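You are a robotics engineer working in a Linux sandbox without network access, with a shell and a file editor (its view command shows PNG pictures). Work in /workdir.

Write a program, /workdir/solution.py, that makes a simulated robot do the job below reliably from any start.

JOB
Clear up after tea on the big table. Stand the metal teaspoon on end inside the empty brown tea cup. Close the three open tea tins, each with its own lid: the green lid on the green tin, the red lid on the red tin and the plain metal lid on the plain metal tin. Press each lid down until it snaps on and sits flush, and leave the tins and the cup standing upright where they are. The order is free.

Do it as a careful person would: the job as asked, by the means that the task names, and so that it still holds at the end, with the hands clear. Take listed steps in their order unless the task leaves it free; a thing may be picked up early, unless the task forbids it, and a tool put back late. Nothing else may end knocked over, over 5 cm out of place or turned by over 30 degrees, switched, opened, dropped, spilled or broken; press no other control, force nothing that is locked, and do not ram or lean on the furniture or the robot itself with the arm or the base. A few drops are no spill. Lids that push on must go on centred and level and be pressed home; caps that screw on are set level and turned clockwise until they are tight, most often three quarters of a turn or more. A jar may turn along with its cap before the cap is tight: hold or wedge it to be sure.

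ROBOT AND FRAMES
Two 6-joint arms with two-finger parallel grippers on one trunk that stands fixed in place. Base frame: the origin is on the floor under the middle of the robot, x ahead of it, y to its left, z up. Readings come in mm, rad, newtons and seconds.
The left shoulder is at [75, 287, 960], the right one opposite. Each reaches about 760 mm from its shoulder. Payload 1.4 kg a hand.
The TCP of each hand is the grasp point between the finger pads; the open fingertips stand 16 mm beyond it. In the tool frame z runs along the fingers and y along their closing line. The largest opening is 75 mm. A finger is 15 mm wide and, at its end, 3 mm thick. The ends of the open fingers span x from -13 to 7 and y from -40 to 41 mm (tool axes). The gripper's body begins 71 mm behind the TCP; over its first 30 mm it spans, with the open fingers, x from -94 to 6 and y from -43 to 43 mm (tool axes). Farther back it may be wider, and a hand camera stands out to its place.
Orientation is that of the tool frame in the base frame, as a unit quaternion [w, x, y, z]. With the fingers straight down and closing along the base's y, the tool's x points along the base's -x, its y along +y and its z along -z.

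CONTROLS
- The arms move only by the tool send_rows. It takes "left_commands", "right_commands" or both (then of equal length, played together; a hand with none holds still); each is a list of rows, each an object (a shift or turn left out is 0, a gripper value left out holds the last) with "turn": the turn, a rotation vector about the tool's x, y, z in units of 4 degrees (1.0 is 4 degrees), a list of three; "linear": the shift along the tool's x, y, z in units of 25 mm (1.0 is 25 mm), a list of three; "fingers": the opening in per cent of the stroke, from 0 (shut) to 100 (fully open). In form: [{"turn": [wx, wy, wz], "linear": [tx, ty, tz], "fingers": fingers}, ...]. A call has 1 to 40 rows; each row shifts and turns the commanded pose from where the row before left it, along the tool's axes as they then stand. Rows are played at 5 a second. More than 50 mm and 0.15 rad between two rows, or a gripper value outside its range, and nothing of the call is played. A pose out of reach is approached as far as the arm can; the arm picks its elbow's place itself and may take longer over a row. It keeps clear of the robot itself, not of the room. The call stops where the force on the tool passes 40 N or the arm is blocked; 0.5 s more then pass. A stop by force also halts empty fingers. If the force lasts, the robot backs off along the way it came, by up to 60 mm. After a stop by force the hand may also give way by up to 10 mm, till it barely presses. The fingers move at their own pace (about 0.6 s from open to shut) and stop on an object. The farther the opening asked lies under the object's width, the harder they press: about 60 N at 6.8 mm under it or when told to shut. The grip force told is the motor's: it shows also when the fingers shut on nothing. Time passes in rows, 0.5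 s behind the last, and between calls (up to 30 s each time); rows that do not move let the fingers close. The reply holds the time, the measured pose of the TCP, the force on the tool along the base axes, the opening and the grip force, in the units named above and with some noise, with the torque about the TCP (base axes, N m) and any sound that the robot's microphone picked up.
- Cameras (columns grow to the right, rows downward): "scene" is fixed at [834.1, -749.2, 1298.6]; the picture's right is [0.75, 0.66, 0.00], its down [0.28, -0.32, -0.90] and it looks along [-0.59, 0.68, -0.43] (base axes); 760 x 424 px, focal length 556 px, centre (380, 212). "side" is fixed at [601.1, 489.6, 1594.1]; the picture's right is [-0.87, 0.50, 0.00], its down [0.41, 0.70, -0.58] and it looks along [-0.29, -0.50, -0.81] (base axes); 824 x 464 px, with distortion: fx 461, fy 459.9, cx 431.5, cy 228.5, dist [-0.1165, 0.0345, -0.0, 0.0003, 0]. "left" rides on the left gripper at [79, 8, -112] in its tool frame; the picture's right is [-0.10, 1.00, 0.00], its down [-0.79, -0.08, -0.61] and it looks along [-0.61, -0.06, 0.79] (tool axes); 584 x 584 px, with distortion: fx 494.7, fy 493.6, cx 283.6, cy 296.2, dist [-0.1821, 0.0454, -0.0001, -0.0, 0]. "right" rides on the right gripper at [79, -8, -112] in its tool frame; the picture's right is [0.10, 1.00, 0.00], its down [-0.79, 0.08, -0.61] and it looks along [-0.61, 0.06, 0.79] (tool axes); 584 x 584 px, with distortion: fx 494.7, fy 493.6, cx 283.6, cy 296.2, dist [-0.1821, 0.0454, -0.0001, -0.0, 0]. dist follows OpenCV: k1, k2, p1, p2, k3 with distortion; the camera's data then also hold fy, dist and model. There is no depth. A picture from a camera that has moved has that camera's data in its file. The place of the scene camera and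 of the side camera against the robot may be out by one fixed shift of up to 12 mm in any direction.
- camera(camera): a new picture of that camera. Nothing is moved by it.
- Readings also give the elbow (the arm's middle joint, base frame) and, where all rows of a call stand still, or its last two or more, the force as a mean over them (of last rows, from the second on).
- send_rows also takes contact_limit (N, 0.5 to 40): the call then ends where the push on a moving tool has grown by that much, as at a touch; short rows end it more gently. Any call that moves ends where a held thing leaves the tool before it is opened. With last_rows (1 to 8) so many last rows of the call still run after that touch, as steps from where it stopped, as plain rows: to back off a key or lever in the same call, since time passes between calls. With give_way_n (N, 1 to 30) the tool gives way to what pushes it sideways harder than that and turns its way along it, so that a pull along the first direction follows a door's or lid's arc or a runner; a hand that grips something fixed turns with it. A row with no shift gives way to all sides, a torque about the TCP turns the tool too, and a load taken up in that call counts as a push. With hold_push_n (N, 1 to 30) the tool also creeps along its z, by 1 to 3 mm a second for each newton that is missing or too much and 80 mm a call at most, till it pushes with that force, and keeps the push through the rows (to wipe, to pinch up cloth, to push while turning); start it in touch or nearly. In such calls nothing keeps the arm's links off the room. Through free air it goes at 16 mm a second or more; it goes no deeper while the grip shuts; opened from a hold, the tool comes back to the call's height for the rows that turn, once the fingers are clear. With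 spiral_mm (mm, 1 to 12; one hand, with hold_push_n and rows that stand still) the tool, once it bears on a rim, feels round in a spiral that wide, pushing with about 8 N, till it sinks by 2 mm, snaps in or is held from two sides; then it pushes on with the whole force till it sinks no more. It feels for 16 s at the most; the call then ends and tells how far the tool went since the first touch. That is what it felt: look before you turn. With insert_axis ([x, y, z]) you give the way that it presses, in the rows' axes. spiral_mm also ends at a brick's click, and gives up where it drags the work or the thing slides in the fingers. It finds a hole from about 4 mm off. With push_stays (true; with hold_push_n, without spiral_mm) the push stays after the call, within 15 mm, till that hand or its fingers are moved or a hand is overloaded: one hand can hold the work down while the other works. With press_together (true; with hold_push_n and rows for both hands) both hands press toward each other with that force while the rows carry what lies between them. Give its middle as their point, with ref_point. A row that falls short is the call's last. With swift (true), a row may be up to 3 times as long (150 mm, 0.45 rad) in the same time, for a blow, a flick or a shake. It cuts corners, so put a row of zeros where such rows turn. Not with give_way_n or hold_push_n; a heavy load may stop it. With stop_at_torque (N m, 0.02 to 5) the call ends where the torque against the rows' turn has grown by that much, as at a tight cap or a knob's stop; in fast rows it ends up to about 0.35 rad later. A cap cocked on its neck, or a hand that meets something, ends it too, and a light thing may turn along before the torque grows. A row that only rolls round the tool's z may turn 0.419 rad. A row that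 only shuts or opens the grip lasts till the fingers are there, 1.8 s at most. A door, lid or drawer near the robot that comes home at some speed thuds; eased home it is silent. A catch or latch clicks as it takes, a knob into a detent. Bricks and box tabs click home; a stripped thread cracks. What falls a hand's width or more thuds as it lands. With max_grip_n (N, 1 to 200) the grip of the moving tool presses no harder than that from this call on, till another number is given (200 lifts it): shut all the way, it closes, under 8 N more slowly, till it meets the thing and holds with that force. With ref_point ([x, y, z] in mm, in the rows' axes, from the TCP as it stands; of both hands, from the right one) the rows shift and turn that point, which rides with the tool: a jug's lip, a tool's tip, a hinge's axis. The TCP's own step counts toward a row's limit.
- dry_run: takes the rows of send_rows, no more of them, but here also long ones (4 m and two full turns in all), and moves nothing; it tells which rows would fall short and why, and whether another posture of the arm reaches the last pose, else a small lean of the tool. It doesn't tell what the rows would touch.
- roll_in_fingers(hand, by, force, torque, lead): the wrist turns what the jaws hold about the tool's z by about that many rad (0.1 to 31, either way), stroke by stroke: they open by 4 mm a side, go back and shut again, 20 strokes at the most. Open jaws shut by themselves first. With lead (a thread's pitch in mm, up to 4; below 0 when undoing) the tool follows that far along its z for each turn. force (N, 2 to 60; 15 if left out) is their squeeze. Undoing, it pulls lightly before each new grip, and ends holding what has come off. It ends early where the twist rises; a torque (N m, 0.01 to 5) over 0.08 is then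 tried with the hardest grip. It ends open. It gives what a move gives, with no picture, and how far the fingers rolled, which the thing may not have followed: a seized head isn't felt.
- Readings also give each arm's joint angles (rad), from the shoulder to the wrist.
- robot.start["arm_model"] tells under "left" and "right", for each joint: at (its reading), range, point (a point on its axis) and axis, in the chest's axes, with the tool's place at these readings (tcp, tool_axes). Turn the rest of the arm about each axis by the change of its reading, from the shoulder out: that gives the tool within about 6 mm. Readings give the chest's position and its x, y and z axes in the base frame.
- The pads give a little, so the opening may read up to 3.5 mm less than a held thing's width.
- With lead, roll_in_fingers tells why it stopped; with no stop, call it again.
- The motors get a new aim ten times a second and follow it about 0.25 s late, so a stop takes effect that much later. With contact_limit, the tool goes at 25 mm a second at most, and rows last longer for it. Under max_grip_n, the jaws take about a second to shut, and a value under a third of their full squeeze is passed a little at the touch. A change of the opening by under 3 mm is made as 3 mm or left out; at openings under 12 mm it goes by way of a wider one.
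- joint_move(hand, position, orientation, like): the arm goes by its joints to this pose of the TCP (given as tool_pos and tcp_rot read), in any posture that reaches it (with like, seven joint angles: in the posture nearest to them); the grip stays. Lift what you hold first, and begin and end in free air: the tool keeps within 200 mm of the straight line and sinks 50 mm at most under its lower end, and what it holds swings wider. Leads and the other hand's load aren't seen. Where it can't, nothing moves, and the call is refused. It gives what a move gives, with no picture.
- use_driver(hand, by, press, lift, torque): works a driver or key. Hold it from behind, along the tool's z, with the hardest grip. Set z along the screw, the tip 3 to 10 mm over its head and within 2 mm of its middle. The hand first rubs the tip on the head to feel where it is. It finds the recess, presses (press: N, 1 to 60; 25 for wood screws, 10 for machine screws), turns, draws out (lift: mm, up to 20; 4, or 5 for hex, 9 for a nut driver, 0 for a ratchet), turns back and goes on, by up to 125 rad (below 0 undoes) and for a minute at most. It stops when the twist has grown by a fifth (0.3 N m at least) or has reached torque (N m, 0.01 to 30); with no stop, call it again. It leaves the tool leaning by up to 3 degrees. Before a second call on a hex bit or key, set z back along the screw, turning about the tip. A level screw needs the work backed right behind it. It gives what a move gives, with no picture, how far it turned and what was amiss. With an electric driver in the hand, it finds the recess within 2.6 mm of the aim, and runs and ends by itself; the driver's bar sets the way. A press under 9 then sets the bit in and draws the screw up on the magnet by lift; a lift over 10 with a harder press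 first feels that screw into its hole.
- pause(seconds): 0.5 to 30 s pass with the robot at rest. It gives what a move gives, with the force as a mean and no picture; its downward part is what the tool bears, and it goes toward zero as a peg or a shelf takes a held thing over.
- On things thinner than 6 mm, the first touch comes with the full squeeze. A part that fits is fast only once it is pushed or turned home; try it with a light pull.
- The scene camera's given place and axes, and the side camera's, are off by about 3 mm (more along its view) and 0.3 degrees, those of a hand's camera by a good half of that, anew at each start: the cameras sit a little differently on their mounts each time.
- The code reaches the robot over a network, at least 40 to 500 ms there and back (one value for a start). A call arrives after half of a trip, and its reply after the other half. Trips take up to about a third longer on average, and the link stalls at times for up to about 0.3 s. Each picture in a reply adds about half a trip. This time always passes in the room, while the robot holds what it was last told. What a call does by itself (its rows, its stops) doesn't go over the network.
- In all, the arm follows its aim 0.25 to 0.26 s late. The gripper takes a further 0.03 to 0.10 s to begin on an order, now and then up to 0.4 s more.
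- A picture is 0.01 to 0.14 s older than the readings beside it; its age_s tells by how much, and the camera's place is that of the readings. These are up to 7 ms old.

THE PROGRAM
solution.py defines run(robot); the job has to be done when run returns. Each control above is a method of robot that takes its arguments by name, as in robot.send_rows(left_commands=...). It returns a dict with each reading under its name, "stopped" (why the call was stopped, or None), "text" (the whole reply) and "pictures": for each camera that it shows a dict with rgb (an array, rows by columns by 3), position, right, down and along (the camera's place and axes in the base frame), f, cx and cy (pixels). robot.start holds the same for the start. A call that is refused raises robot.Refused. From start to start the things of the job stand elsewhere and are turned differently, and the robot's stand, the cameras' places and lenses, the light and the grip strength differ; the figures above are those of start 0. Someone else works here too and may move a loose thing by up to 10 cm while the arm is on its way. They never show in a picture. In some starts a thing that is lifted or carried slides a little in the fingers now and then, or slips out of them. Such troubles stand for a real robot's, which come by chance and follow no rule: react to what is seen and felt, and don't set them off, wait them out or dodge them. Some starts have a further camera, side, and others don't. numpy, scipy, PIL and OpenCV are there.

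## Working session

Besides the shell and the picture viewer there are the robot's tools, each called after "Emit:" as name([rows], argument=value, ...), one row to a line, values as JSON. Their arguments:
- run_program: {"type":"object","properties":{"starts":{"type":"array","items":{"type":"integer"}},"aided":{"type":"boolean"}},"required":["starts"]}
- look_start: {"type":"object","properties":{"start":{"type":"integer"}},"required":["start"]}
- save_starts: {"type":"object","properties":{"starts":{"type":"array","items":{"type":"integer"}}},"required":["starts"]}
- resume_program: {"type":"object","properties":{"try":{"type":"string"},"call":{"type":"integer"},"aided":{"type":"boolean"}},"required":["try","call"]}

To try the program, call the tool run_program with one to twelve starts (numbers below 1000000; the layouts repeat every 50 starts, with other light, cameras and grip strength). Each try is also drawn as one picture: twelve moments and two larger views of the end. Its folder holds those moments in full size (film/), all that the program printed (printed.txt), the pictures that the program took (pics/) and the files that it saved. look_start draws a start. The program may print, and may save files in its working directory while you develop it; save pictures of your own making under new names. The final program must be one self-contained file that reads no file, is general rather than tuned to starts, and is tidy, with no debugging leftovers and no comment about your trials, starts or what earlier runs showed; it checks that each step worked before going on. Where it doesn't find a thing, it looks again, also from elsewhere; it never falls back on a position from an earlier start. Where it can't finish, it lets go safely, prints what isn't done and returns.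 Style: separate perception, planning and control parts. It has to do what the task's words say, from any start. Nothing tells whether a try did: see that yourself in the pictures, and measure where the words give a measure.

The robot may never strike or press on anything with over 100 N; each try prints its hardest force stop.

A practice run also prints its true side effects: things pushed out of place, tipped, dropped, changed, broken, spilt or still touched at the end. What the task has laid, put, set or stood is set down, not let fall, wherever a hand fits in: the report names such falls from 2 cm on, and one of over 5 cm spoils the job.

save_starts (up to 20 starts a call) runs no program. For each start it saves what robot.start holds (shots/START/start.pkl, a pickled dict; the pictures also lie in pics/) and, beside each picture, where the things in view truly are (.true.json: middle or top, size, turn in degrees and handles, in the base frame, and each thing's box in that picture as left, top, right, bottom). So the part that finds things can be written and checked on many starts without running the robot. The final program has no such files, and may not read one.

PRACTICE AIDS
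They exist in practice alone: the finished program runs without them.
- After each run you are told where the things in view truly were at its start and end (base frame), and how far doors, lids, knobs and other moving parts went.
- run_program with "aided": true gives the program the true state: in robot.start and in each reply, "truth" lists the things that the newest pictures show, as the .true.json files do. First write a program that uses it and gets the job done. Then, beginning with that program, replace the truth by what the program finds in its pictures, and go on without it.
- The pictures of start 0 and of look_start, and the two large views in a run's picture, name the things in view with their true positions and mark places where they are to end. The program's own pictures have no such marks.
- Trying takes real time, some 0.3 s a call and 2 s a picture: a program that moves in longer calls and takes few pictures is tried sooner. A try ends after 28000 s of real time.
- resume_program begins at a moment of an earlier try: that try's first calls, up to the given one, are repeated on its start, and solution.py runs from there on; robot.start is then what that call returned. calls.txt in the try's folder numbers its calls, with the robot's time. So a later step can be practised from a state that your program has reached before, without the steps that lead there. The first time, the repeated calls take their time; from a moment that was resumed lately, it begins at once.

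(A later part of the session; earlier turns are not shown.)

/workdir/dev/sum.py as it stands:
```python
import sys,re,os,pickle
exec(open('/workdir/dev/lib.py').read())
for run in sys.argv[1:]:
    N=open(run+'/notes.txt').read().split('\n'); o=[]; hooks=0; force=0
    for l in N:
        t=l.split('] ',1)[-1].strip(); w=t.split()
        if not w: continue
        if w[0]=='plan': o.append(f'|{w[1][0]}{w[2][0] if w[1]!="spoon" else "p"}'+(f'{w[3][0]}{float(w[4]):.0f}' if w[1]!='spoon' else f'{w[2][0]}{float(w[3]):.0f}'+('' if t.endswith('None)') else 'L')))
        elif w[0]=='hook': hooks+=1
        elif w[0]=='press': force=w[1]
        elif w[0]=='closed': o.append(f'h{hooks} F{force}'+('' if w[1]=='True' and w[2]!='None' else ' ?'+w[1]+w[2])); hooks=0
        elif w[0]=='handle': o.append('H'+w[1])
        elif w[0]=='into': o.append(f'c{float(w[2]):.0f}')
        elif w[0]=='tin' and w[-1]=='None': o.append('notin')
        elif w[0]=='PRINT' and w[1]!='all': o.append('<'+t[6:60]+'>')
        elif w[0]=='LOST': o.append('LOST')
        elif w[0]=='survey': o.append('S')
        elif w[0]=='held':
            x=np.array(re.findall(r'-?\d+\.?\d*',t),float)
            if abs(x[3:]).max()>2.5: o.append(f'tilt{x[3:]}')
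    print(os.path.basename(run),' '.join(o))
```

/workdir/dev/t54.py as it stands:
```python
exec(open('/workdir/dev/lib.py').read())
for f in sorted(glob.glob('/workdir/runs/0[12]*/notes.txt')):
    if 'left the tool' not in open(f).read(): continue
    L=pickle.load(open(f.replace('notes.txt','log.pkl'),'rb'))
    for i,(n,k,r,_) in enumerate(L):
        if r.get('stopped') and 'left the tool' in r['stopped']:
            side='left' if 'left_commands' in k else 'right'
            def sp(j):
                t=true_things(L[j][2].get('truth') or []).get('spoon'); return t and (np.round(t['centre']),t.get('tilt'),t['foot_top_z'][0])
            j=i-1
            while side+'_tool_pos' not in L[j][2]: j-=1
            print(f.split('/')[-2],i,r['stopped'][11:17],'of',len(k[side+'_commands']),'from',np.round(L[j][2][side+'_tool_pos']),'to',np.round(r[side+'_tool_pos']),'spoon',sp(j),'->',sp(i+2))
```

Emit:
run_program(starts=[71,50,13,12,8,55,59,60,61,65,66,67], aided=true)

```text
start 71: the program ran to its end; ended at 446 s after 217 calls; force stops 0; side effects: none; picture: runs/025_start71/film.png
truly, at the start (base frame, mm): tea caddy middle [518.0, -296.0, 794.0], turned -28.0 degrees; tea caddy middle [498.0, 92.0, 794.0], turned -108.0 degrees; tea tin middle [535.0, -48.0, 805.0], turned 35.0 degrees; teaspoon middle [374.0, -2.0, 747.0], turned -126.0 degrees; brown tea cup middle [471.0, 264.0, 779.0], turned 68.0 degrees; tea caddy lid middle [400.0, 140.0, 754.0], turned 90.0 degrees; tea tin lid middle [390.0, -120.0, 754.0], turned 90.0 degrees; tea caddy lid middle [400.0, -240.0, 754.0], turned 90.0 degrees
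truly, at the end (base frame, mm): tea caddy middle [520.0, -294.0, 794.0], turned -37.0 degrees; tea caddy middle [493.0, 93.0, 794.0], turned -109.0 degrees; tea tin middle [533.0, -49.0, 805.0], turned 35.0 degrees; teaspoon middle [475.0, 247.0, 805.0], turned 121.0 degrees; brown tea cup middle [471.0, 264.0, 779.0], turned 68.0 degrees; tea caddy lid middle [520.0, -294.0, 839.0], turned 92.0 degrees; takoyaki griddle switch middle [611.0, -340.0, 770.0], turned to -0.0 degrees (shut 0.0, open 20.0); tea caddy lid middle [493.0, 93.0, 839.0], turned 109.0 degrees
truly, parts that move: coffee mill crank turns from 0 (shut) to 360 (open) degrees: -0 at the start, -0 to -0 on the way, -0 at the end; coffee mill drawer slides from 0 (shut) to 70 (open) mm: -0 at the start, -0 to -0 on the way, -0 at the end; pickle press screw turns from 0 (shut) to 2160 (open) degrees: 0 at the start, 0 to 0 on the way, 0 at the end; pickle press plate slides from 0 (shut) to 25 (open) mm: -0 at the start, -0 to -0 on the way, -0 at the end; takoyaki griddle switch turns from 0 (shut) to 20 (open) degrees: -0 at the start, -0 to -0 on the way, -0 at the end; portable gas stove cartridge lever slides from 0 (shut) to 30 (open) mm: 0 at the start, 0 to 0 on the way, 0 at the end; pickle press spindle slides from 0 (shut) to 121 (open) mm: 0 at the start, 0 to 0 on the way, 0 at the end
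spoon: stopped in row 18 (left hand): the held thing left the tool; the commanded pose is now the measured one
all done

start 50: the program ran to its end; ended at 369 s after 183 calls; force stops 0; side effects: none; picture: runs/025_start50/film.png
truly, at the start (base frame, mm): tea caddy middle [542.0, -261.0, 794.0], turned -133.0 degrees; tea caddy middle [521.0, 68.0, 794.0], turned 67.0 degrees; tea tin middle [540.0, -119.0, 805.0], turned -172.0 degrees; teaspoon middle [438.0, -45.0, 747.0], turned 91.0 degrees; brown tea cup middle [484.0, 301.0, 779.0], turned -99.0 degrees; tea caddy lid middle [400.0, 90.0, 754.0], turned 90.0 degrees; tea tin lid middle [390.0, -170.0, 754.0], turned 90.0 degrees; tea caddy lid middle [400.0, -290.0, 754.0], turned 90.0 degrees
truly, at the end (base frame, mm): tea caddy middle [539.0, -262.0, 794.0], turned -130.0 degrees; tea caddy middle [516.0, 70.0, 794.0], turned 67.0 degrees; tea tin middle [538.0, -120.0, 805.0], turned -172.0 degrees; teaspoon middle [490.0, 277.0, 809.0], turned 103.0 degrees; brown tea cup middle [484.0, 301.0, 779.0], turned -99.0 degrees; tea caddy lid middle [539.0, -262.0, 839.0], turned 91.0 degrees; takoyaki griddle switch middle [611.0, -390.0, 770.0], turned to -0.0 degrees (shut 0.0, open 20.0)
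truly, parts that move: takoyaki griddle switch turns from 0 (shut) to 20 (open) degrees: -0 at the start, -0 to -0 on the way, -0 at the end; coffee mill crank turns from 0 (shut) to 360 (open) degrees: -0 at the start, -0 to -0 on the way, -0 at the end; coffee mill drawer slides from 0 (shut) to 70 (open) mm: -0 at the start, -0 to -0 on the way, -0 at the end; pickle press spindle slides from 0 (shut) to 121 (open) mm: 0 at the start, 0 to 0 on the way, 0 at the end; pickle press plate slides from 0 (shut) to 25 (open) mm: -0 at the start, -0 to -0 on the way, -0 at the end; pickle press screw turns from 0 (shut) to 2160 (open) degrees: 0 at the start, 0 to 0 on the way, 0 at the end
all done

start 13: the program ran to its end; ended at 260 s after 151 calls; force stops 0; side effects: none; picture: runs/025_start13/film.png
truly, at the start (base frame, mm): tea caddy middle [558.0, -209.0, 794.0], turned -165.0 degrees; tea caddy middle [533.0, 86.0, 794.0], turned 125.0 degrees; tea tin middle [539.0, -72.0, 805.0], turned 98.0 degrees; teaspoon middle [377.0, 14.0, 747.0], turned -5.0 degrees; brown tea cup middle [487.0, 245.0, 779.0], turned -20.0 degrees; tea caddy lid middle [400.0, 140.0, 754.0], turned 90.0 degrees; tea tin lid middle [390.0, -120.0, 754.0], turned 90.0 degrees; tea caddy lid middle [400.0, -240.0, 754.0], turned 90.0 degrees
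truly, at the end (base frame, mm): tea caddy middle [555.0, -209.0, 794.0], turned -166.0 degrees; tea caddy middle [530.0, 90.0, 794.0], turned 114.0 degrees; tea tin middle [538.0, -72.0, 805.0], turned 97.0 degrees; teaspoon middle [486.0, 216.0, 814.0], turned 73.0 degrees; brown tea cup middle [487.0, 245.0, 779.0], turned -20.0 degrees; tea caddy lid middle [555.0, -209.0, 839.0], turned 90.0 degrees; pickle press screw middle [680.0, 571.0, 980.0], turned to 0.0 degrees (shut 0.0, open 2160.0); takoyaki griddle switch middle [611.0, -340.0, 770.0], turned to -0.0 degrees (shut 0.0, open 20.0); kitchen timer middle [450.0, 835.0, 915.0], turned -180.0 degrees; pickle press spindle middle [680.0, 580.0, 947.0], slid to 0.0 (shut 0.0, open 121.0); kitchen timer start key middle [416.0, 859.0, 930.0], slid to -0.0 (shut 0.0, open 3.0); pickle press plate middle [680.0, 580.0, 875.0], slid to -0.0 (shut 0.0, open 25.0)
truly, parts that move: coffee mill crank turns from 0 (shut) to 360 (open) degrees: -0 at the start, -0 to -0 on the way, -0 at the end; coffee mill drawer slides from 0 (shut) to 70 (open) mm: -0 at the start, -0 to -0 on the way, -0 at the end; pickle press screw turns from 0 (shut) to 2160 (open) degrees: 0 at the start, 0 to 0 on the way, 0 at the end; pickle press spindle slides from 0 (shut) to 121 (open) mm: 0 at the start, 0 to 0 on the way, 0 at the end; pickle press plate slides from 0 (shut) to 25 (open) mm: -0 at the start, -0 to -0 on the way, -0 at the end; kitchen timer start key slides from 0 (shut) to 3 (open) mm: -0 at the start, -0 to -0 on the way, -0 at the end; takoyaki griddle switch turns from 0 (shut) to 20 (open) degrees: -0 at the start, -0 to -0 on the way, -0 at the end; toaster browning dial turns from 0 (shut) to 250 (open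) degrees: 100 at the start, 100 to 100 on the way, 100 at the end
all done

start 12: the program ran to its end; ended at 549 s after 259 calls; force stops 1, the hardest at 40 N; side effects: none; picture: runs/025_start12/film.png
truly, at the start (base frame, mm): tea caddy middle [579.0, -144.0, 794.0], turned -143.0 degrees; tea caddy middle [571.0, 159.0, 794.0], turned -34.0 degrees; tea tin middle [535.0, -22.0, 805.0], turned 165.0 degrees; teaspoon middle [430.0, 108.0, 747.0], turned -166.0 degrees; brown tea cup middle [447.0, 285.0, 779.0], turned -96.0 degrees; tea caddy lid middle [450.0, 190.0, 754.0], turned 90.0 degrees; tea tin lid middle [440.0, -70.0, 754.0], turned 90.0 degrees; tea caddy lid middle [450.0, -190.0, 754.0], turned 90.0 degrees
truly, at the end (base frame, mm): tea caddy middle [574.0, -143.0, 794.0], turned -142.0 degrees; tea caddy middle [568.0, 160.0, 794.0], turned -31.0 degrees; tea tin middle [535.0, -21.0, 805.0], turned 166.0 degrees; teaspoon middle [461.0, 299.0, 804.0], turned -136.0 degrees; brown tea cup middle [446.0, 288.0, 779.0], turned -100.0 degrees; tea caddy lid middle [568.0, 160.0, 839.0], turned 48.0 degrees
truly, parts that move: coffee mill crank turns from 0 (shut) to 360 (open) degrees: -0 at the start, -0 to -0 on the way, -0 at the end; coffee mill drawer slides from 0 (shut) to 70 (open) mm: -0 at the start, -0 to -0 on the way, -0 at the end; pickle press screw turns from 0 (shut) to 2160 (open) degrees: 0 at the start, 0 to 0 on the way, 0 at the end; pickle press spindle slides from 0 (shut) to 121 (open) mm: 0 at the start, 0 to 0 on the way, 0 at the end; takoyaki griddle switch turns from 0 (shut) to 20 (open) degrees: -0 at the start, -0 to -0 on the way, -0 at the end; toaster browning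 dial turns from 0 (shut) to 250 (open) degrees: 100 at the start, 100 to 100 on the way, 100 at the end; portable gas stove gas pointer turns from 0 (shut) to 60 (open) degrees: -0 at the start, -0 to -0 on the way, -0 at the end; portable gas stove cartridge lever slides from 0 (shut) to 30 (open) mm: 0 at the start, 0 to 0 on the way, 0 at the end
spoon: stopped in row 5 (left hand): the held thing left the tool; the commanded pose is now the measured one
spoon: stopped in row 1 (left hand): the force on the tool passed its limit at 40 N (the readings are from after the stop); the commanded pose is now the measured one
all done

start 8: the program ran to its end; ended at 346 s after 189 calls; force stops 0; side effects: none; picture: runs/025_start8/film.png
truly, at the start (base frame, mm): tea caddy middle [502.0, -144.0, 794.0], turned -141.0 degrees; tea caddy middle [520.0, 200.0, 794.0], turned 115.0 degrees; tea tin middle [542.0, 17.0, 805.0], turned -85.0 degrees; teaspoon middle [376.0, 53.0, 747.0], turned 84.0 degrees; brown tea cup middle [475.0, 334.0, 779.0], turned -81.0 degrees; tea caddy lid middle [400.0, 190.0, 754.0], turned 90.0 degrees; tea tin lid middle [390.0, -70.0, 754.0], turned 90.0 degrees; tea caddy lid middle [400.0, -190.0, 754.0], turned 90.0 degrees; takoyaki griddle switch middle [611.0, -290.0, 770.0], turned to -0.0 degrees (shut 0.0, open 20.0); coffee mill crank middle [690.0, 303.0, 907.0], turned to -0.0 degrees (shut 0.0, open 360.0); green tea cup middle [650.0, -10.0, 779.0], turned 90.0 degrees; sesame mortar middle [680.0, 140.0, 772.0], turned 90.0 degrees
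truly, at the end (base frame, mm): tea caddy middle [496.0, -146.0, 794.0], turned -135.0 degrees; tea caddy middle [517.0, 201.0, 794.0], turned 116.0 degrees; tea tin middle [544.0, 18.0, 805.0], turned -85.0 degrees; teaspoon middle [483.0, 310.0, 810.0], turned 98.0 degrees; brown tea cup middle [475.0, 334.0, 779.0], turned -81.0 degrees; tea caddy lid middle [517.0, 201.0, 839.0], turned 93.0 degrees; tea caddy lid middle [496.0, -146.0, 839.0], turned 86.0 degrees; takoyaki griddle switch middle [611.0, -290.0, 770.0], turned to -0.0 degrees (shut 0.0, open 20.0)
truly, parts that move: takoyaki griddle switch turns from 0 (shut) to 20 (open) degrees: -0 at the start, -0 to -0 on the way, -0 at the end; coffee mill crank turns from 0 (shut) to 360 (open) degrees: -0 at the start, -0 to -0 on the way, -0 at the end; coffee mill drawer slides from 0 (shut) to 70 (open) mm: -0 at the start, -0 to -0 on the way, -0 at the end; pickle press screw turns from 0 (shut) to 2160 (open) degrees: 0 at the start, 0 to 0 on the way, 0 at the end; pickle press spindle slides from 0 (shut) to 121 (open) mm: 0 at the start, 0 to 0 on the way, 0 at the end; portable gas stove gas pointer turns from 0 (shut) to 60 (open) degrees: -0 at the start, -0 to -0 on the way, -0 at the end; portable gas stove cartridge lever slides from 0 (shut) to 30 (open) mm: 0 at the start, 0 to 0 on the way, 0 at the end; toaster browning dial turns from 0 (shut) to 250 (open) degrees: 100 at the start, 100 to 100 on the way, 100 at the end
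all done

start 55: the program ran to its end; ended at 313 s after 155 calls; force stops 0; side effects: none; picture: runs/025_start55/film.png
truly, at the start (base frame, mm): tea caddy middle [465.0, -278.0, 794.0], turned -155.0 degrees; tea caddy middle [479.0, 66.0, 794.0], turned 19.0 degrees; tea tin middle [439.0, -88.0, 805.0], turned 21.0 degrees; teaspoon middle [321.0, -32.0, 747.0], turned -116.0 degrees; brown tea cup middle [480.0, 282.0, 779.0], turned 71.0 degrees; tea caddy lid middle [350.0, 90.0, 754.0], turned 90.0 degrees; tea caddy lid middle [350.0, -290.0, 754.0], turned 90.0 degrees; tea tin lid middle [340.0, -170.0, 754.0], turned 90.0 degrees; coffee mill crank middle [640.0, 203.0, 907.0], turned to -0.0 degrees (shut 0.0, open 360.0); takoyaki griddle switch middle [561.0, -390.0, 770.0], turned to -0.0 degrees (shut 0.0, open 20.0); sesame mortar middle [630.0, 40.0, 772.0], turned 90.0 degrees; pestle middle [630.0, 146.0, 753.0], turned 91.0 degrees; green tea cup middle [600.0, -110.0, 779.0], turned 90.0 degrees
truly, at the end (base frame, mm): tea caddy middle [464.0, -276.0, 794.0], turned -161.0 degrees; tea caddy middle [475.0, 66.0, 794.0], turned 22.0 degrees; tea tin middle [436.0, -88.0, 805.0], turned 20.0 degrees; teaspoon middle [480.0, 258.0, 809.0], turned 86.0 degrees; brown tea cup middle [480.0, 282.0, 779.0], turned 71.0 degrees; tea caddy lid middle [464.0, -276.0, 839.0], turned 72.0 degrees; kitchen timer middle [400.0, 785.0, 915.0], turned -180.0 degrees; pickle press screw middle [630.0, 521.0, 980.0], turned to 0.0 degrees (shut 0.0, open 2160.0); kitchen timer start key middle [366.0, 809.0, 930.0], slid to -0.0 (shut 0.0, open 3.0); pickle press spindle middle [630.0, 530.0, 947.0], slid to 0.0 (shut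 0.0, open 121.0); takoyaki griddle switch middle [561.0, -390.0, 770.0], turned to -0.0 degrees (shut 0.0, open 20.0); kitchen timer seconds key middle [400.0, 809.0, 930.0], slid to -0.0 (shut 0.0, open 3.0); pickle press plate middle [630.0, 530.0, 875.0], slid to -0.0 (shut 0.0, open 25.0); kitchen timer minute key middle [434.0, 809.0, 930.0], slid to -0.0 (shut 0.0, open 3.0); tea tin lid middle [436.0, -88.0, 861.0], turned 95.0 degrees; pickle press middle [630.0, 530.0, 848.0], turned -90.0 degrees
truly, parts that move: coffee mill crank turns from 0 (shut) to 360 (open) degrees: -0 at the start, -0 to -0 on the way, -0 at the end; takoyaki griddle switch turns from 0 (shut) to 20 (open) degrees: -0 at the start, -0 to -0 on the way, -0 at the end; coffee mill drawer slides from 0 (shut) to 70 (open) mm: -0 at the start, -0 to -0 on the way, -0 at the end; pickle press screw turns from 0 (shut) to 2160 (open) degrees: 0 at the start, 0 to 0 on the way, 0 at the end; pickle press spindle slides from 0 (shut) to 121 (open) mm: 0 at the start, 0 to 0 on the way, 0 at the end; pickle press plate slides from 0 (shut) to 25 (open) mm: -0 at the start, -0 to -0 on the way, -0 at the end; kitchen timer start key slides from 0 (shut) to 3 (open) mm: -0 at the start, -0 to -0 on the way, -0 at the end; kitchen timer seconds key slides from 0 (shut) to 3 (open) mm: -0 at the start, -0 to -0 on the way, -0 at the end
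all done

start 59: the program ran to its end; ended at 318 s after 154 calls; force stops 0; side effects: none; picture: runs/025_start59/film.png
truly, at the start (base frame, mm): tea caddy middle [449.0, -151.0, 794.0], turned 4.0 degrees; tea caddy middle [454.0, 91.0, 794.0], turned -87.0 degrees; tea tin middle [447.0, -34.0, 805.0], turned -174.0 degrees; teaspoon middle [304.0, 54.0, 747.0], turned -69.0 degrees; brown tea cup middle [436.0, 298.0, 779.0], turned 28.0 degrees; tea caddy lid middle [350.0, 190.0, 754.0], turned 90.0 degrees; tea tin lid middle [340.0, -70.0, 754.0], turned 90.0 degrees; tea caddy lid middle [350.0, -190.0, 754.0], turned 90.0 degrees; coffee mill crank middle [640.0, 303.0, 907.0], turned to -0.0 degrees (shut 0.0, open 360.0); green tea cup middle [600.0, -10.0, 779.0], turned 90.0 degrees; sesame mortar middle [630.0, 140.0, 772.0], turned 90.0 degrees; portable gas stove cartridge lever middle [556.0, -633.0, 785.0], slid to 0.0 (shut 0.0, open 30.0); takoyaki griddle switch middle [561.0, -290.0, 770.0], turned to -0.0 degrees (shut 0.0, open 20.0); pestle middle [630.0, 246.0, 753.0], turned 91.0 degrees; portable stove knob middle [557.0, -710.0, 783.0], turned to 0.0 degrees (shut 0.0, open 150.0)
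truly, at the end (base frame, mm): tea caddy middle [443.0, -153.0, 794.0], turned 4.0 degrees; tea caddy middle [450.0, 93.0, 794.0], turned -87.0 degrees; tea tin middle [444.0, -36.0, 805.0], turned -174.0 degrees; teaspoon middle [436.0, 324.0, 811.0], turned -89.0 degrees; brown tea cup middle [436.0, 298.0, 779.0], turned 28.0 degrees; tea caddy lid middle [443.0, -153.0, 839.0], turned 79.0 degrees; pickle press screw middle [630.0, 621.0, 980.0], turned to 0.0 degrees (shut 0.0, open 2160.0); portable gas stove cartridge lever middle [556.0, -633.0, 785.0], slid to 0.0 (shut 0.0, open 30.0); takoyaki griddle switch middle [561.0, -290.0, 770.0], turned to -0.0 degrees (shut 0.0, open 20.0); pickle press spindle middle [630.0, 630.0, 947.0], slid to 0.0 (shut 0.0, open 121.0); coffee mill crank middle [640.0, 303.0, 907.0], turned to -0.0 degrees (shut 0.0, open 360.0); pickle press plate middle [630.0, 630.0, 875.0], slid to -0.0 (shut 0.0, open 25.0); tea caddy lid middle [450.0, 93.0, 839.0], turned 115.0 degrees; coffee mill middle [640.0, 360.0, 808.0], turned -90.0 degrees; coffee mill drawer middle [630.0, 360.0, 765.0], slid to -0.0 (shut 0.0, open 70.0); portable stove knob middle [557.0, -710.0, 783.0], turned to 0.0 degrees (shut 0.0, open 150.0)
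truly, parts that move: coffee mill crank turns from 0 (shut) to 360 (open) degrees: -0 at the start, -0 to -0 on the way, -0 at the end; portable gas stove cartridge lever slides from 0 (shut) to 30 (open) mm: 0 at the start, 0 to 0 on the way, 0 at the end; takoyaki griddle switch turns from 0 (shut) to 20 (open) degrees: -0 at the start, -0 to -0 on the way, -0 at the end; portable stove knob turns from 0 (shut) to 150 (open) degrees: 0 at the start, 0 to 0 on the way, 0 at the end; coffee mill drawer slides from 0 (shut) to 70 (open) mm: -0 at the start, -0 to -0 on the way, -0 at the end; pickle press screw turns from 0 (shut) to 2160 (open) degrees: 0 at the start, 0 to 0 on the way, 0 at the end; pickle press spindle slides from 0 (shut) to 121 (open) mm: 0 at the start, 0 to 0 on the way, 0 at the end; pickle press plate slides from 0 (shut) to 25 (open) mm: -0 at the start, -0 to -0 on the way, -0 at the end
all done

start 60: the program ran to its end; ended at 377 s after 168 calls; force stops 0; side effects: none; picture: runs/025_start60/film.png
truly, at the start (base frame, mm): tea caddy middle [468.0, -257.0, 794.0], turned 41.0 degrees; tea caddy middle [482.0, 118.0, 794.0], turned 180.0 degrees; tea tin middle [470.0, 14.0, 805.0], turned -109.0 degrees; teaspoon middle [344.0, 56.0, 747.0], turned -130.0 degrees; brown tea cup middle [460.0, 244.0, 779.0], turned 160.0 degrees; tea caddy lid middle [350.0, 190.0, 754.0], turned 90.0 degrees; tea tin lid middle [340.0, -70.0, 754.0], turned 90.0 degrees; tea caddy lid middle [350.0, -190.0, 754.0], turned 90.0 degrees; portable gas stove cartridge lever middle [556.0, -633.0, 785.0], slid to 0.0 (shut 0.0, open 30.0); portable gas stove gas pointer middle [568.0, -586.0, 765.0], turned to -0.0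 degrees (shut 0.0, open 60.0); takoyaki griddle switch middle [561.0, -290.0, 770.0], turned to -0.0 degrees (shut 0.0, open 20.0); green tea cup middle [600.0, -10.0, 779.0], turned 90.0 degrees; portable stove knob middle [557.0, -710.0, 783.0], turned to 0.0 degrees (shut 0.0, open 150.0); sesame mortar middle [630.0, 140.0, 772.0], turned 90.0 degrees
truly, at the end (base frame, mm): tea caddy middle [465.0, -256.0, 794.0], turned 37.0 degrees; tea caddy middle [477.0, 122.0, 794.0], turned 171.0 degrees; tea tin middle [469.0, 14.0, 805.0], turned -108.0 degrees; teaspoon middle [464.0, 221.0, 808.0], turned 86.0 degrees; brown tea cup middle [460.0, 244.0, 779.0], turned 160.0 degrees; tea caddy lid middle [465.0, -256.0, 839.0], turned 57.0 degrees; portable gas stove cartridge lever middle [556.0, -633.0, 785.0], slid to 0.0 (shut 0.0, open 30.0); takoyaki griddle switch middle [561.0, -290.0, 770.0], turned to -0.0 degrees (shut 0.0, open 20.0); coffee mill crank middle [640.0, 303.0, 907.0], turned to -0.0 degrees (shut 0.0, open 360.0); tea caddy lid middle [477.0, 122.0, 839.0], turned 108.0 degrees; coffee mill middle [640.0, 360.0, 808.0], turned -90.0 degrees; coffee mill drawer middle [630.0, 360.0, 765.0], slid to -0.0 (shut 0.0, open 70.0); portable stove knob middle [557.0, -710.0, 783.0], turned to 0.0 degrees (shut 0.0, open 150.0)
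truly, parts that move: portable gas stove cartridge lever slides from 0 (shut) to 30 (open) mm: 0 at the start, 0 to 0 on the way, 0 at the end; portable gas stove gas pointer turns from 0 (shut) to 60 (open) degrees: -0 at the start, -0 to -0 on the way, -0 at the end; takoyaki griddle switch turns from 0 (shut) to 20 (open) degrees: -0 at the start, -0 to -0 on the way, -0 at the end; portable stove knob turns from 0 (shut) to 150 (open) degrees: 0 at the start, 0 to 0 on the way, 0 at the end; coffee mill crank turns from 0 (shut) to 360 (open) degrees: -0 at the start, -0 to -0 on the way, -0 at the end; coffee mill drawer slides from 0 (shut) to 70 (open) mm: -0 at the start, -0 to -0 on the way, -0 at the end; pickle press plate slides from 0 (shut) to 25 (open) mm: -0 at the start, -0 to -0 on the way, -0 at the end; pickle press screw turns from 0 (shut) to 2160 (open) degrees: 0 at the start, 0 to 0 on the way, 0 at the end
all done

start 61: the program ran to its end; ended at 327 s after 173 calls; force stops 0; side effects: none; picture: runs/025_start61/film.png
truly, at the start (base frame, mm): tea caddy middle [574.0, -349.0, 794.0], turned -127.0 degrees; tea caddy middle [579.0, 68.0, 794.0], turned -9.0 degrees; tea tin middle [557.0, -116.0, 805.0], turned -11.0 degrees; teaspoon middle [468.0, -30.0, 747.0], turned 179.0 degrees; brown tea cup middle [556.0, 189.0, 779.0], turned 86.0 degrees; tea caddy lid middle [450.0, 90.0, 754.0], turned 90.0 degrees; tea caddy lid middle [450.0, -290.0, 754.0], turned 90.0 degrees; tea tin lid middle [440.0, -170.0, 754.0], turned 90.0 degrees
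truly, at the end (base frame, mm): tea caddy middle [571.0, -348.0, 794.0], turned -129.0 degrees; tea caddy middle [575.0, 70.0, 794.0], turned -13.0 degrees; tea tin middle [554.0, -116.0, 805.0], turned -11.0 degrees; teaspoon middle [562.0, 166.0, 809.0], turned 105.0 degrees; brown tea cup middle [556.0, 189.0, 779.0], turned 86.0 degrees; tea caddy lid middle [571.0, -348.0, 839.0], turned 83.0 degrees; kitchen timer middle [500.0, 785.0, 915.0], turned -180.0 degrees
truly, parts that move: coffee mill crank turns from 0 (shut) to 360 (open) degrees: -0 at the start, -0 to -0 on the way, -0 at the end; coffee mill drawer slides from 0 (shut) to 70 (open) mm: -0 at the start, -0 to -0 on the way, -0 at the end; pickle press screw turns from 0 (shut) to 2160 (open) degrees: 0 at the start, 0 to 0 on the way, 0 at the end; pickle press spindle slides from 0 (shut) to 121 (open) mm: 0 at the start, 0 to 0 on the way, 0 at the end; pickle press plate slides from 0 (shut) to 25 (open) mm: -0 at the start, -0 to -0 on the way, -0 at the end; takoyaki griddle switch turns from 0 (shut) to 20 (open) degrees: -0 at the start, -0 to -0 on the way, -0 at the end; portable gas stove cartridge lever slides from 0 (shut) to 30 (open) mm: 0 at the start, 0 to 0 on the way, 0 at the end; toaster browning dial turns from 0 (shut) to 250 (open) degrees: 100 at the start, 100 to 100 on the way, 100 at the end
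all done

start 65: the program ran to its end; ended at 312 s after 175 calls; force stops 0; side effects: none; picture: runs/025_start65/film.png
truly, at the start (base frame, mm): tea caddy middle [539.0, -239.0, 794.0], turned 126.0 degrees; tea caddy middle [533.0, 171.0, 794.0], turned 108.0 degrees; tea tin middle [536.0, 9.0, 805.0], turned -47.0 degrees; teaspoon middle [375.0, 68.0, 747.0], turned -36.0 degrees; brown tea cup middle [505.0, 290.0, 779.0], turned -39.0 degrees; tea caddy lid middle [400.0, 190.0, 754.0], turned 90.0 degrees; tea tin lid middle [390.0, -70.0, 754.0], turned 90.0 degrees; tea caddy lid middle [400.0, -190.0, 754.0], turned 90.0 degrees
truly, at the end (base frame, mm): tea caddy middle [538.0, -238.0, 794.0], turned 117.0 degrees; tea caddy middle [525.0, 170.0, 794.0], turned 106.0 degrees; tea tin middle [535.0, 8.0, 805.0], turned -47.0 degrees; teaspoon middle [509.0, 272.0, 804.0], turned 109.0 degrees; brown tea cup middle [505.0, 290.0, 779.0], turned -39.0 degrees; tea caddy lid middle [538.0, -238.0, 839.0], turned 80.0 degrees; tea caddy lid middle [525.0, 170.0, 839.0], turned 94.0 degrees; portable gas stove cartridge lever middle [606.0, -633.0, 785.0], slid to 0.0 (shut 0.0, open 30.0); takoyaki griddle switch middle [611.0, -290.0, 770.0], turned to -0.0 degrees (shut 0.0, open 20.0)
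truly, parts that move: coffee mill crank turns from 0 (shut) to 360 (open) degrees: -0 at the start, -0 to -0 on the way, -0 at the end; coffee mill drawer slides from 0 (shut) to 70 (open) mm: -0 at the start, -0 to -0 on the way, -0 at the end; pickle press screw turns from 0 (shut) to 2160 (open) degrees: 0 at the start, 0 to 0 on the way, 0 at the end; pickle press plate slides from 0 (shut) to 25 (open) mm: -0 at the start, -0 to -0 on the way, -0 at the end; takoyaki griddle switch turns from 0 (shut) to 20 (open) degrees: -0 at the start, -0 to -0 on the way, -0 at the end; portable gas stove gas pointer turns from 0 (shut) to 60 (open) degrees: -0 at the start, -0 to -0 on the way, -0 at the end; portable gas stove cartridge lever slides from 0 (shut) to 30 (open) mm: 0 at the start, 0 to 0 on the way, 0 at the end; toaster browning dial turns from 0 (shut) to 250 (open) degrees: 100 at the start, 100 to 100 on the way, 100 at the end
spoon: the spoon is not where it was
all done

start 66: the program ran to its end; ended at 319 s after 175 calls; force stops 0; side effects: none; picture: runs/025_start66/film.png
truly, at the start (base frame, mm): tea caddy middle [584.0, -182.0, 794.0], turned 31.0 degrees; tea caddy middle [589.0, 99.0, 794.0], turned -31.0 degrees; tea tin middle [584.0, -65.0, 805.0], turned 139.0 degrees; teaspoon middle [437.0, -33.0, 747.0], turned 178.0 degrees; brown tea cup middle [541.0, 343.0, 779.0], turned -117.0 degrees; tea caddy lid middle [450.0, 140.0, 754.0], turned 90.0 degrees; tea tin lid middle [440.0, -120.0, 754.0], turned 90.0 degrees; tea caddy lid middle [450.0, -240.0, 754.0], turned 90.0 degrees
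truly, at the end (base frame, mm): tea caddy middle [583.0, -184.0, 794.0], turned 37.0 degrees; tea caddy middle [585.0, 101.0, 794.0], turned -34.0 degrees; tea tin middle [582.0, -64.0, 805.0], turned 139.0 degrees; teaspoon middle [546.0, 317.0, 810.0], turned 104.0 degrees; brown tea cup middle [541.0, 343.0, 779.0], turned -117.0 degrees; tea caddy lid middle [583.0, -184.0, 839.0], turned 94.0 degrees
truly, parts that move: coffee mill crank turns from 0 (shut) to 360 (open) degrees: -0 at the start, -0 to -0 on the way, -0 at the end; coffee mill drawer slides from 0 (shut) to 70 (open) mm: -0 at the start, -0 to -0 on the way, -0 at the end; pickle press screw turns from 0 (shut) to 2160 (open) degrees: 0 at the start, 0 to 0 on the way, 0 at the end; pickle press spindle slides from 0 (shut) to 121 (open) mm: 0 at the start, 0 to 0 on the way, 0 at the end; pickle press plate slides from 0 (shut) to 25 (open) mm: -0 at the start, -0 to -0 on the way, -0 at the end; takoyaki griddle switch turns from 0 (shut) to 20 (open) degrees: -0 at the start, -0 to -0 on the way, -0 at the end; toaster browning dial turns from 0 (shut) to 250 (open) degrees: 100 at the start, 100 to 100 on the way, 100 at the end; toaster cancel button slides from 0 (shut) to 2 (open) mm: -0 at the start, -0 to -0 on the way, -0 at the end
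all done

start 67: the program ran to its end; ended at 340 s after 178 calls; force stops 0; side effects: none; picture: runs/025_start67/film.png
truly, at the start (base frame, mm): tea caddy middle [519.0, -248.0, 794.0], turned 120.0 degrees; tea caddy middle [530.0, 79.0, 794.0], turned -48.0 degrees; tea tin middle [507.0, -74.0, 805.0], turned -169.0 degrees; teaspoon middle [387.0, 5.0, 747.0], turned 111.0 degrees; brown tea cup middle [447.0, 311.0, 779.0], turned -19.0 degrees; tea caddy lid middle [400.0, 140.0, 754.0], turned 90.0 degrees; tea tin lid middle [390.0, -120.0, 754.0], turned 90.0 degrees; tea caddy lid middle [400.0, -240.0, 754.0], turned 90.0 degrees
truly, at the end (base frame, mm): tea caddy middle [517.0, -245.0, 794.0], turned 113.0 degrees; tea caddy middle [526.0, 81.0, 794.0], turned -50.0 degrees; tea tin middle [507.0, -74.0, 805.0], turned -169.0 degrees; teaspoon middle [445.0, 287.0, 809.0], turned 88.0 degrees; brown tea cup middle [447.0, 311.0, 779.0], turned -19.0 degrees; tea caddy lid middle [517.0, -245.0, 839.0], turned 86.0 degrees; takoyaki griddle switch middle [611.0, -340.0, 770.0], turned to -0.0 degrees (shut 0.0, open 20.0)
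truly, parts that move: coffee mill crank turns from 0 (shut) to 360 (open) degrees: -0 at the start, -0 to -0 on the way, -0 at the end; coffee mill drawer slides from 0 (shut) to 70 (open) mm: -0 at the start, -0 to -0 on the way, -0 at the end; pickle press screw turns from 0 (shut) to 2160 (open) degrees: 0 at the start, 0 to 0 on the way, 0 at the end; pickle press plate slides from 0 (shut) to 25 (open) mm: -0 at the start, -0 to -0 on the way, -0 at the end; takoyaki griddle switch turns from 0 (shut) to 20 (open) degrees: -0 at the start, -0 to -0 on the way, -0 at the end; portable gas stove gas pointer turns from 0 (shut) to 60 (open) degrees: -0 at the start, -0 to -0 on the way, -0 at the end; pickle press spindle slides from 0 (shut) to 121 (open) mm: 0 at the start, 0 to 0 on the way, 0 at the end
spoon: the spoon is not where it was
all done
```

```bash
cd /workdir && python dev/sum.py runs/025* | cut -c1-260 | sed 's/|[grm]l[lr][0-9]* h[0-9]* F[0-9]* //g'; grep -A75 "plan spoon" runs/025_start12/notes.txt | grep -v settle | cut -c1-170 | head -44; python dev/t54.py | sed 's/array//g' | grep ^025 | cut -c1-220; python dev/t47.py runs/023* runs/025* | tail -4 | cut -c1-300
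```

```text
025_start12 S |spr10L |spl13 c14 LOST <spoon: stopped in row 5 (left hand): the held thing le> S |spl8L <spoon: stopped in row 1 (left hand): the force on the > |spl8L |spl10 c10 H0.71
025_start13 S |mlr17 tilt[ 0.4 -2.6 -0.2] h6 F22 |spl16 c16 H0.71
025_start50 S |spr12L |spl15 c15 H0.80
025_start55 S |spl15 c15 H0.70
025_start59 S |spl16 c16 H0.82
025_start60 S |spl10L |spl13 c14 H0.72
025_start61 S |spr10L |spl13 c13 H0.52 H0.79
025_start65 S |spl15 c15 <spoon: the spoon is not where it was> |spl15 c15 H0.69
025_start66 S |spr12L |spl15 c15 H0.82
025_start67 S |spl12L <spoon: the spoon is not where it was> |spr11L |spl16 c16 H0.63
025_start71 S |spl12L |spl15 c16 LOST <spoon: stopped in row 18 (left hand): the held thing l> S |spl16 c15 H0.48 H0.74
025_start8 S |spl11L |spl15 c15 H0.68
[127] plan spoon right 10.43 (SpoonGrip(facing=-1, pitch=0.4188790204786391, along=-10.0, roll=0.0), (array([427., 116., 740.]), -90.00000000000001))
[130]   spoon close [ 3.3 -3.1 -0. ] 0.54 0.81
[138] spoon grip 5.90
[139] carry low [0.  0.  1.2]
[151] spot spoon [430.1 112.3 739.8] 0 0
[151] plan spoon left 13.33 (SpoonGrip(facing=1, pitch=0.13962634015954636, along=-42.0, roll=0.0), None)
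[153] spot cup [443.9 290.9 818. ] 0 0
[154] into cup 14.29 255.00 26.00
[157]   spoon close [-0.8 -4.  -0.6] 0.69 1.00
[163] spoon grip 7.40
[164] swing [70.2 85.2 26.7]
[165] carry low [ 0.  0. 15.]
[166] !! stopped in row 5 (left hand): the held thing left the tool; the commanded pose is now the measured one None
[167] LOST spoon
[170] PRINT spoon: stopped in row 5 (left hand): the held thing left the tool; the commanded pose is now the measured one
[189] survey {'cup': array([444., 292.]), 'red tin': array([567., 163.]), 'metal tin': array([534., -19.]), 'green tin': array([ 574., -140.])} [497.6 217.6 740. ]
[196] spot spoon [497.  219.5 739.9] 60 0
[196] plan spoon left 7.97 (SpoonGrip(facing=1, pitch=-0.2792526803190927, along=8.0, roll=0.4188790204786391), (array([437. , 169.5, 739.9]), -120.00000000000001))
[199]   spoon close [ 2.8 -0.7  0.1] 0.67 0.90
[204] !! stopped in row 1 (left hand): the force on the tool passed its limit at 40 N (the readings are from after the stop); the commanded pose is now the measured one N
[208] PRINT spoon: stopped in row 1 (left hand): the force on the tool passed its limit at 40 N (the readings are from after the stop); the commanded pose is now the meas
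[210] spot spoon [500.8 218.1 739.9] 0 0
[210] plan spoon left 7.84 (SpoonGrip(facing=1, pitch=-0.2792526803190927, along=-10.0, roll=0.4188790204786391), (array([440.8, 168.1, 739.9]), -120.00000000000001))
[213]   spoon close [ 3.1 -1.7 -0.1] 0.67 0.90
[221] spoon grip 5.20
[222] carry low [0. 0. 0.]
[231] spot spoon [440.  172.7 740. ] 0 0
[231] plan spoon left 9.51 (SpoonGrip(facing=1, pitch=0.0, along=-42.0, roll=0.0), None)
[233] spot cup [444.2 290.2 818. ] 0 0
[234] into cup 9.55 255.00 20.00
[237]   spoon close [ 1.6 -4.3 -0.7] 0.63 0.86
[244] spoon grip 7.00
[245] swing [-0.2 -6.4 -0.2]
[246] carry low [ 0.  0. 15.]
[249]   cup change 0.00
[255] in cup [ 0.6 -2.3 10.8] 7.00
[258]   handle 0.71
[259] PRINT all done
025_start12 166 row 5  of 21 from [502. 236. 803.] to [500. 236. 859.] spoon (([494., 191., 795.]), 0, 788.0) -> (([500., 214., 747.]), 0, 740.0)
025_start71 161 row 18 of 40 from [374.  34. 779.] to [403.  95. 908.] spoon (([374.,   1., 768.]), 1, 760.0) -> (([371., 141., 747.]), 18, 736.0)
 std  [0.  1.3 0.8 0.8 1.2 1.2 0.6 0.4 0.5 0.2 0.5]
 max  [ 1.  11.   7.5  1.7 10.9  2.8  1.7  1.   1.   1.   1. ]
 err [-3.    0.11] [0.76 1.34] corr turn~aside 0.32 retries 0
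023_start52 red [  1.    6.   -5.1   0.8  -4.5   0.3   0.    0.    0.  -14.  -14. ]
```

View /workdir/runs/025_start12/film.png

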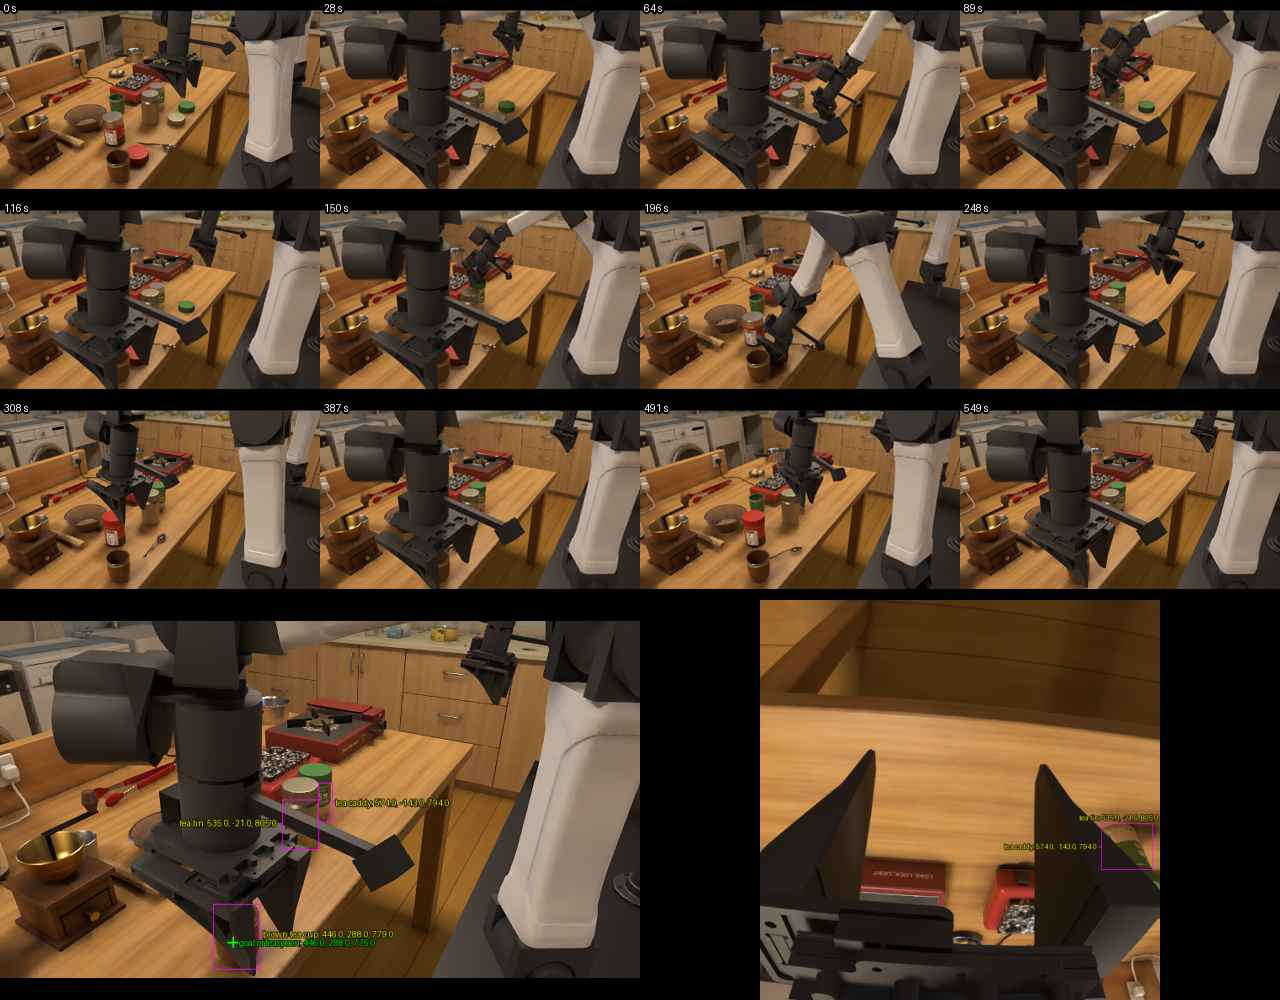

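```bash
cd /workdir && cat dev/build.sh && wc -l dev/src/* && grep -n '#D' dev/src/* | wc -l
```

```text
#!/bin/bash
cd /workdir
if [ "$1" = final ]; then cat dev/src/*.py | grep -v '#D$' > solution.py; else cat dev/src/*.py dev/rec.py > solution.py; fi
python -c "import ast;ast.parse(open('/workdir/solution.py').read())" && wc -l solution.py
  111 dev/src/00_head.py
  133 dev/src/10_arm.py
   89 dev/src/20_view.py
  174 dev/src/22_fit.py
  163 dev/src/24_find.py
  154 dev/src/26_scene.py
  280 dev/src/30_plan.py
  115 dev/src/40_control.py
  489 dev/src/50_job.py
 1708 total
25
```

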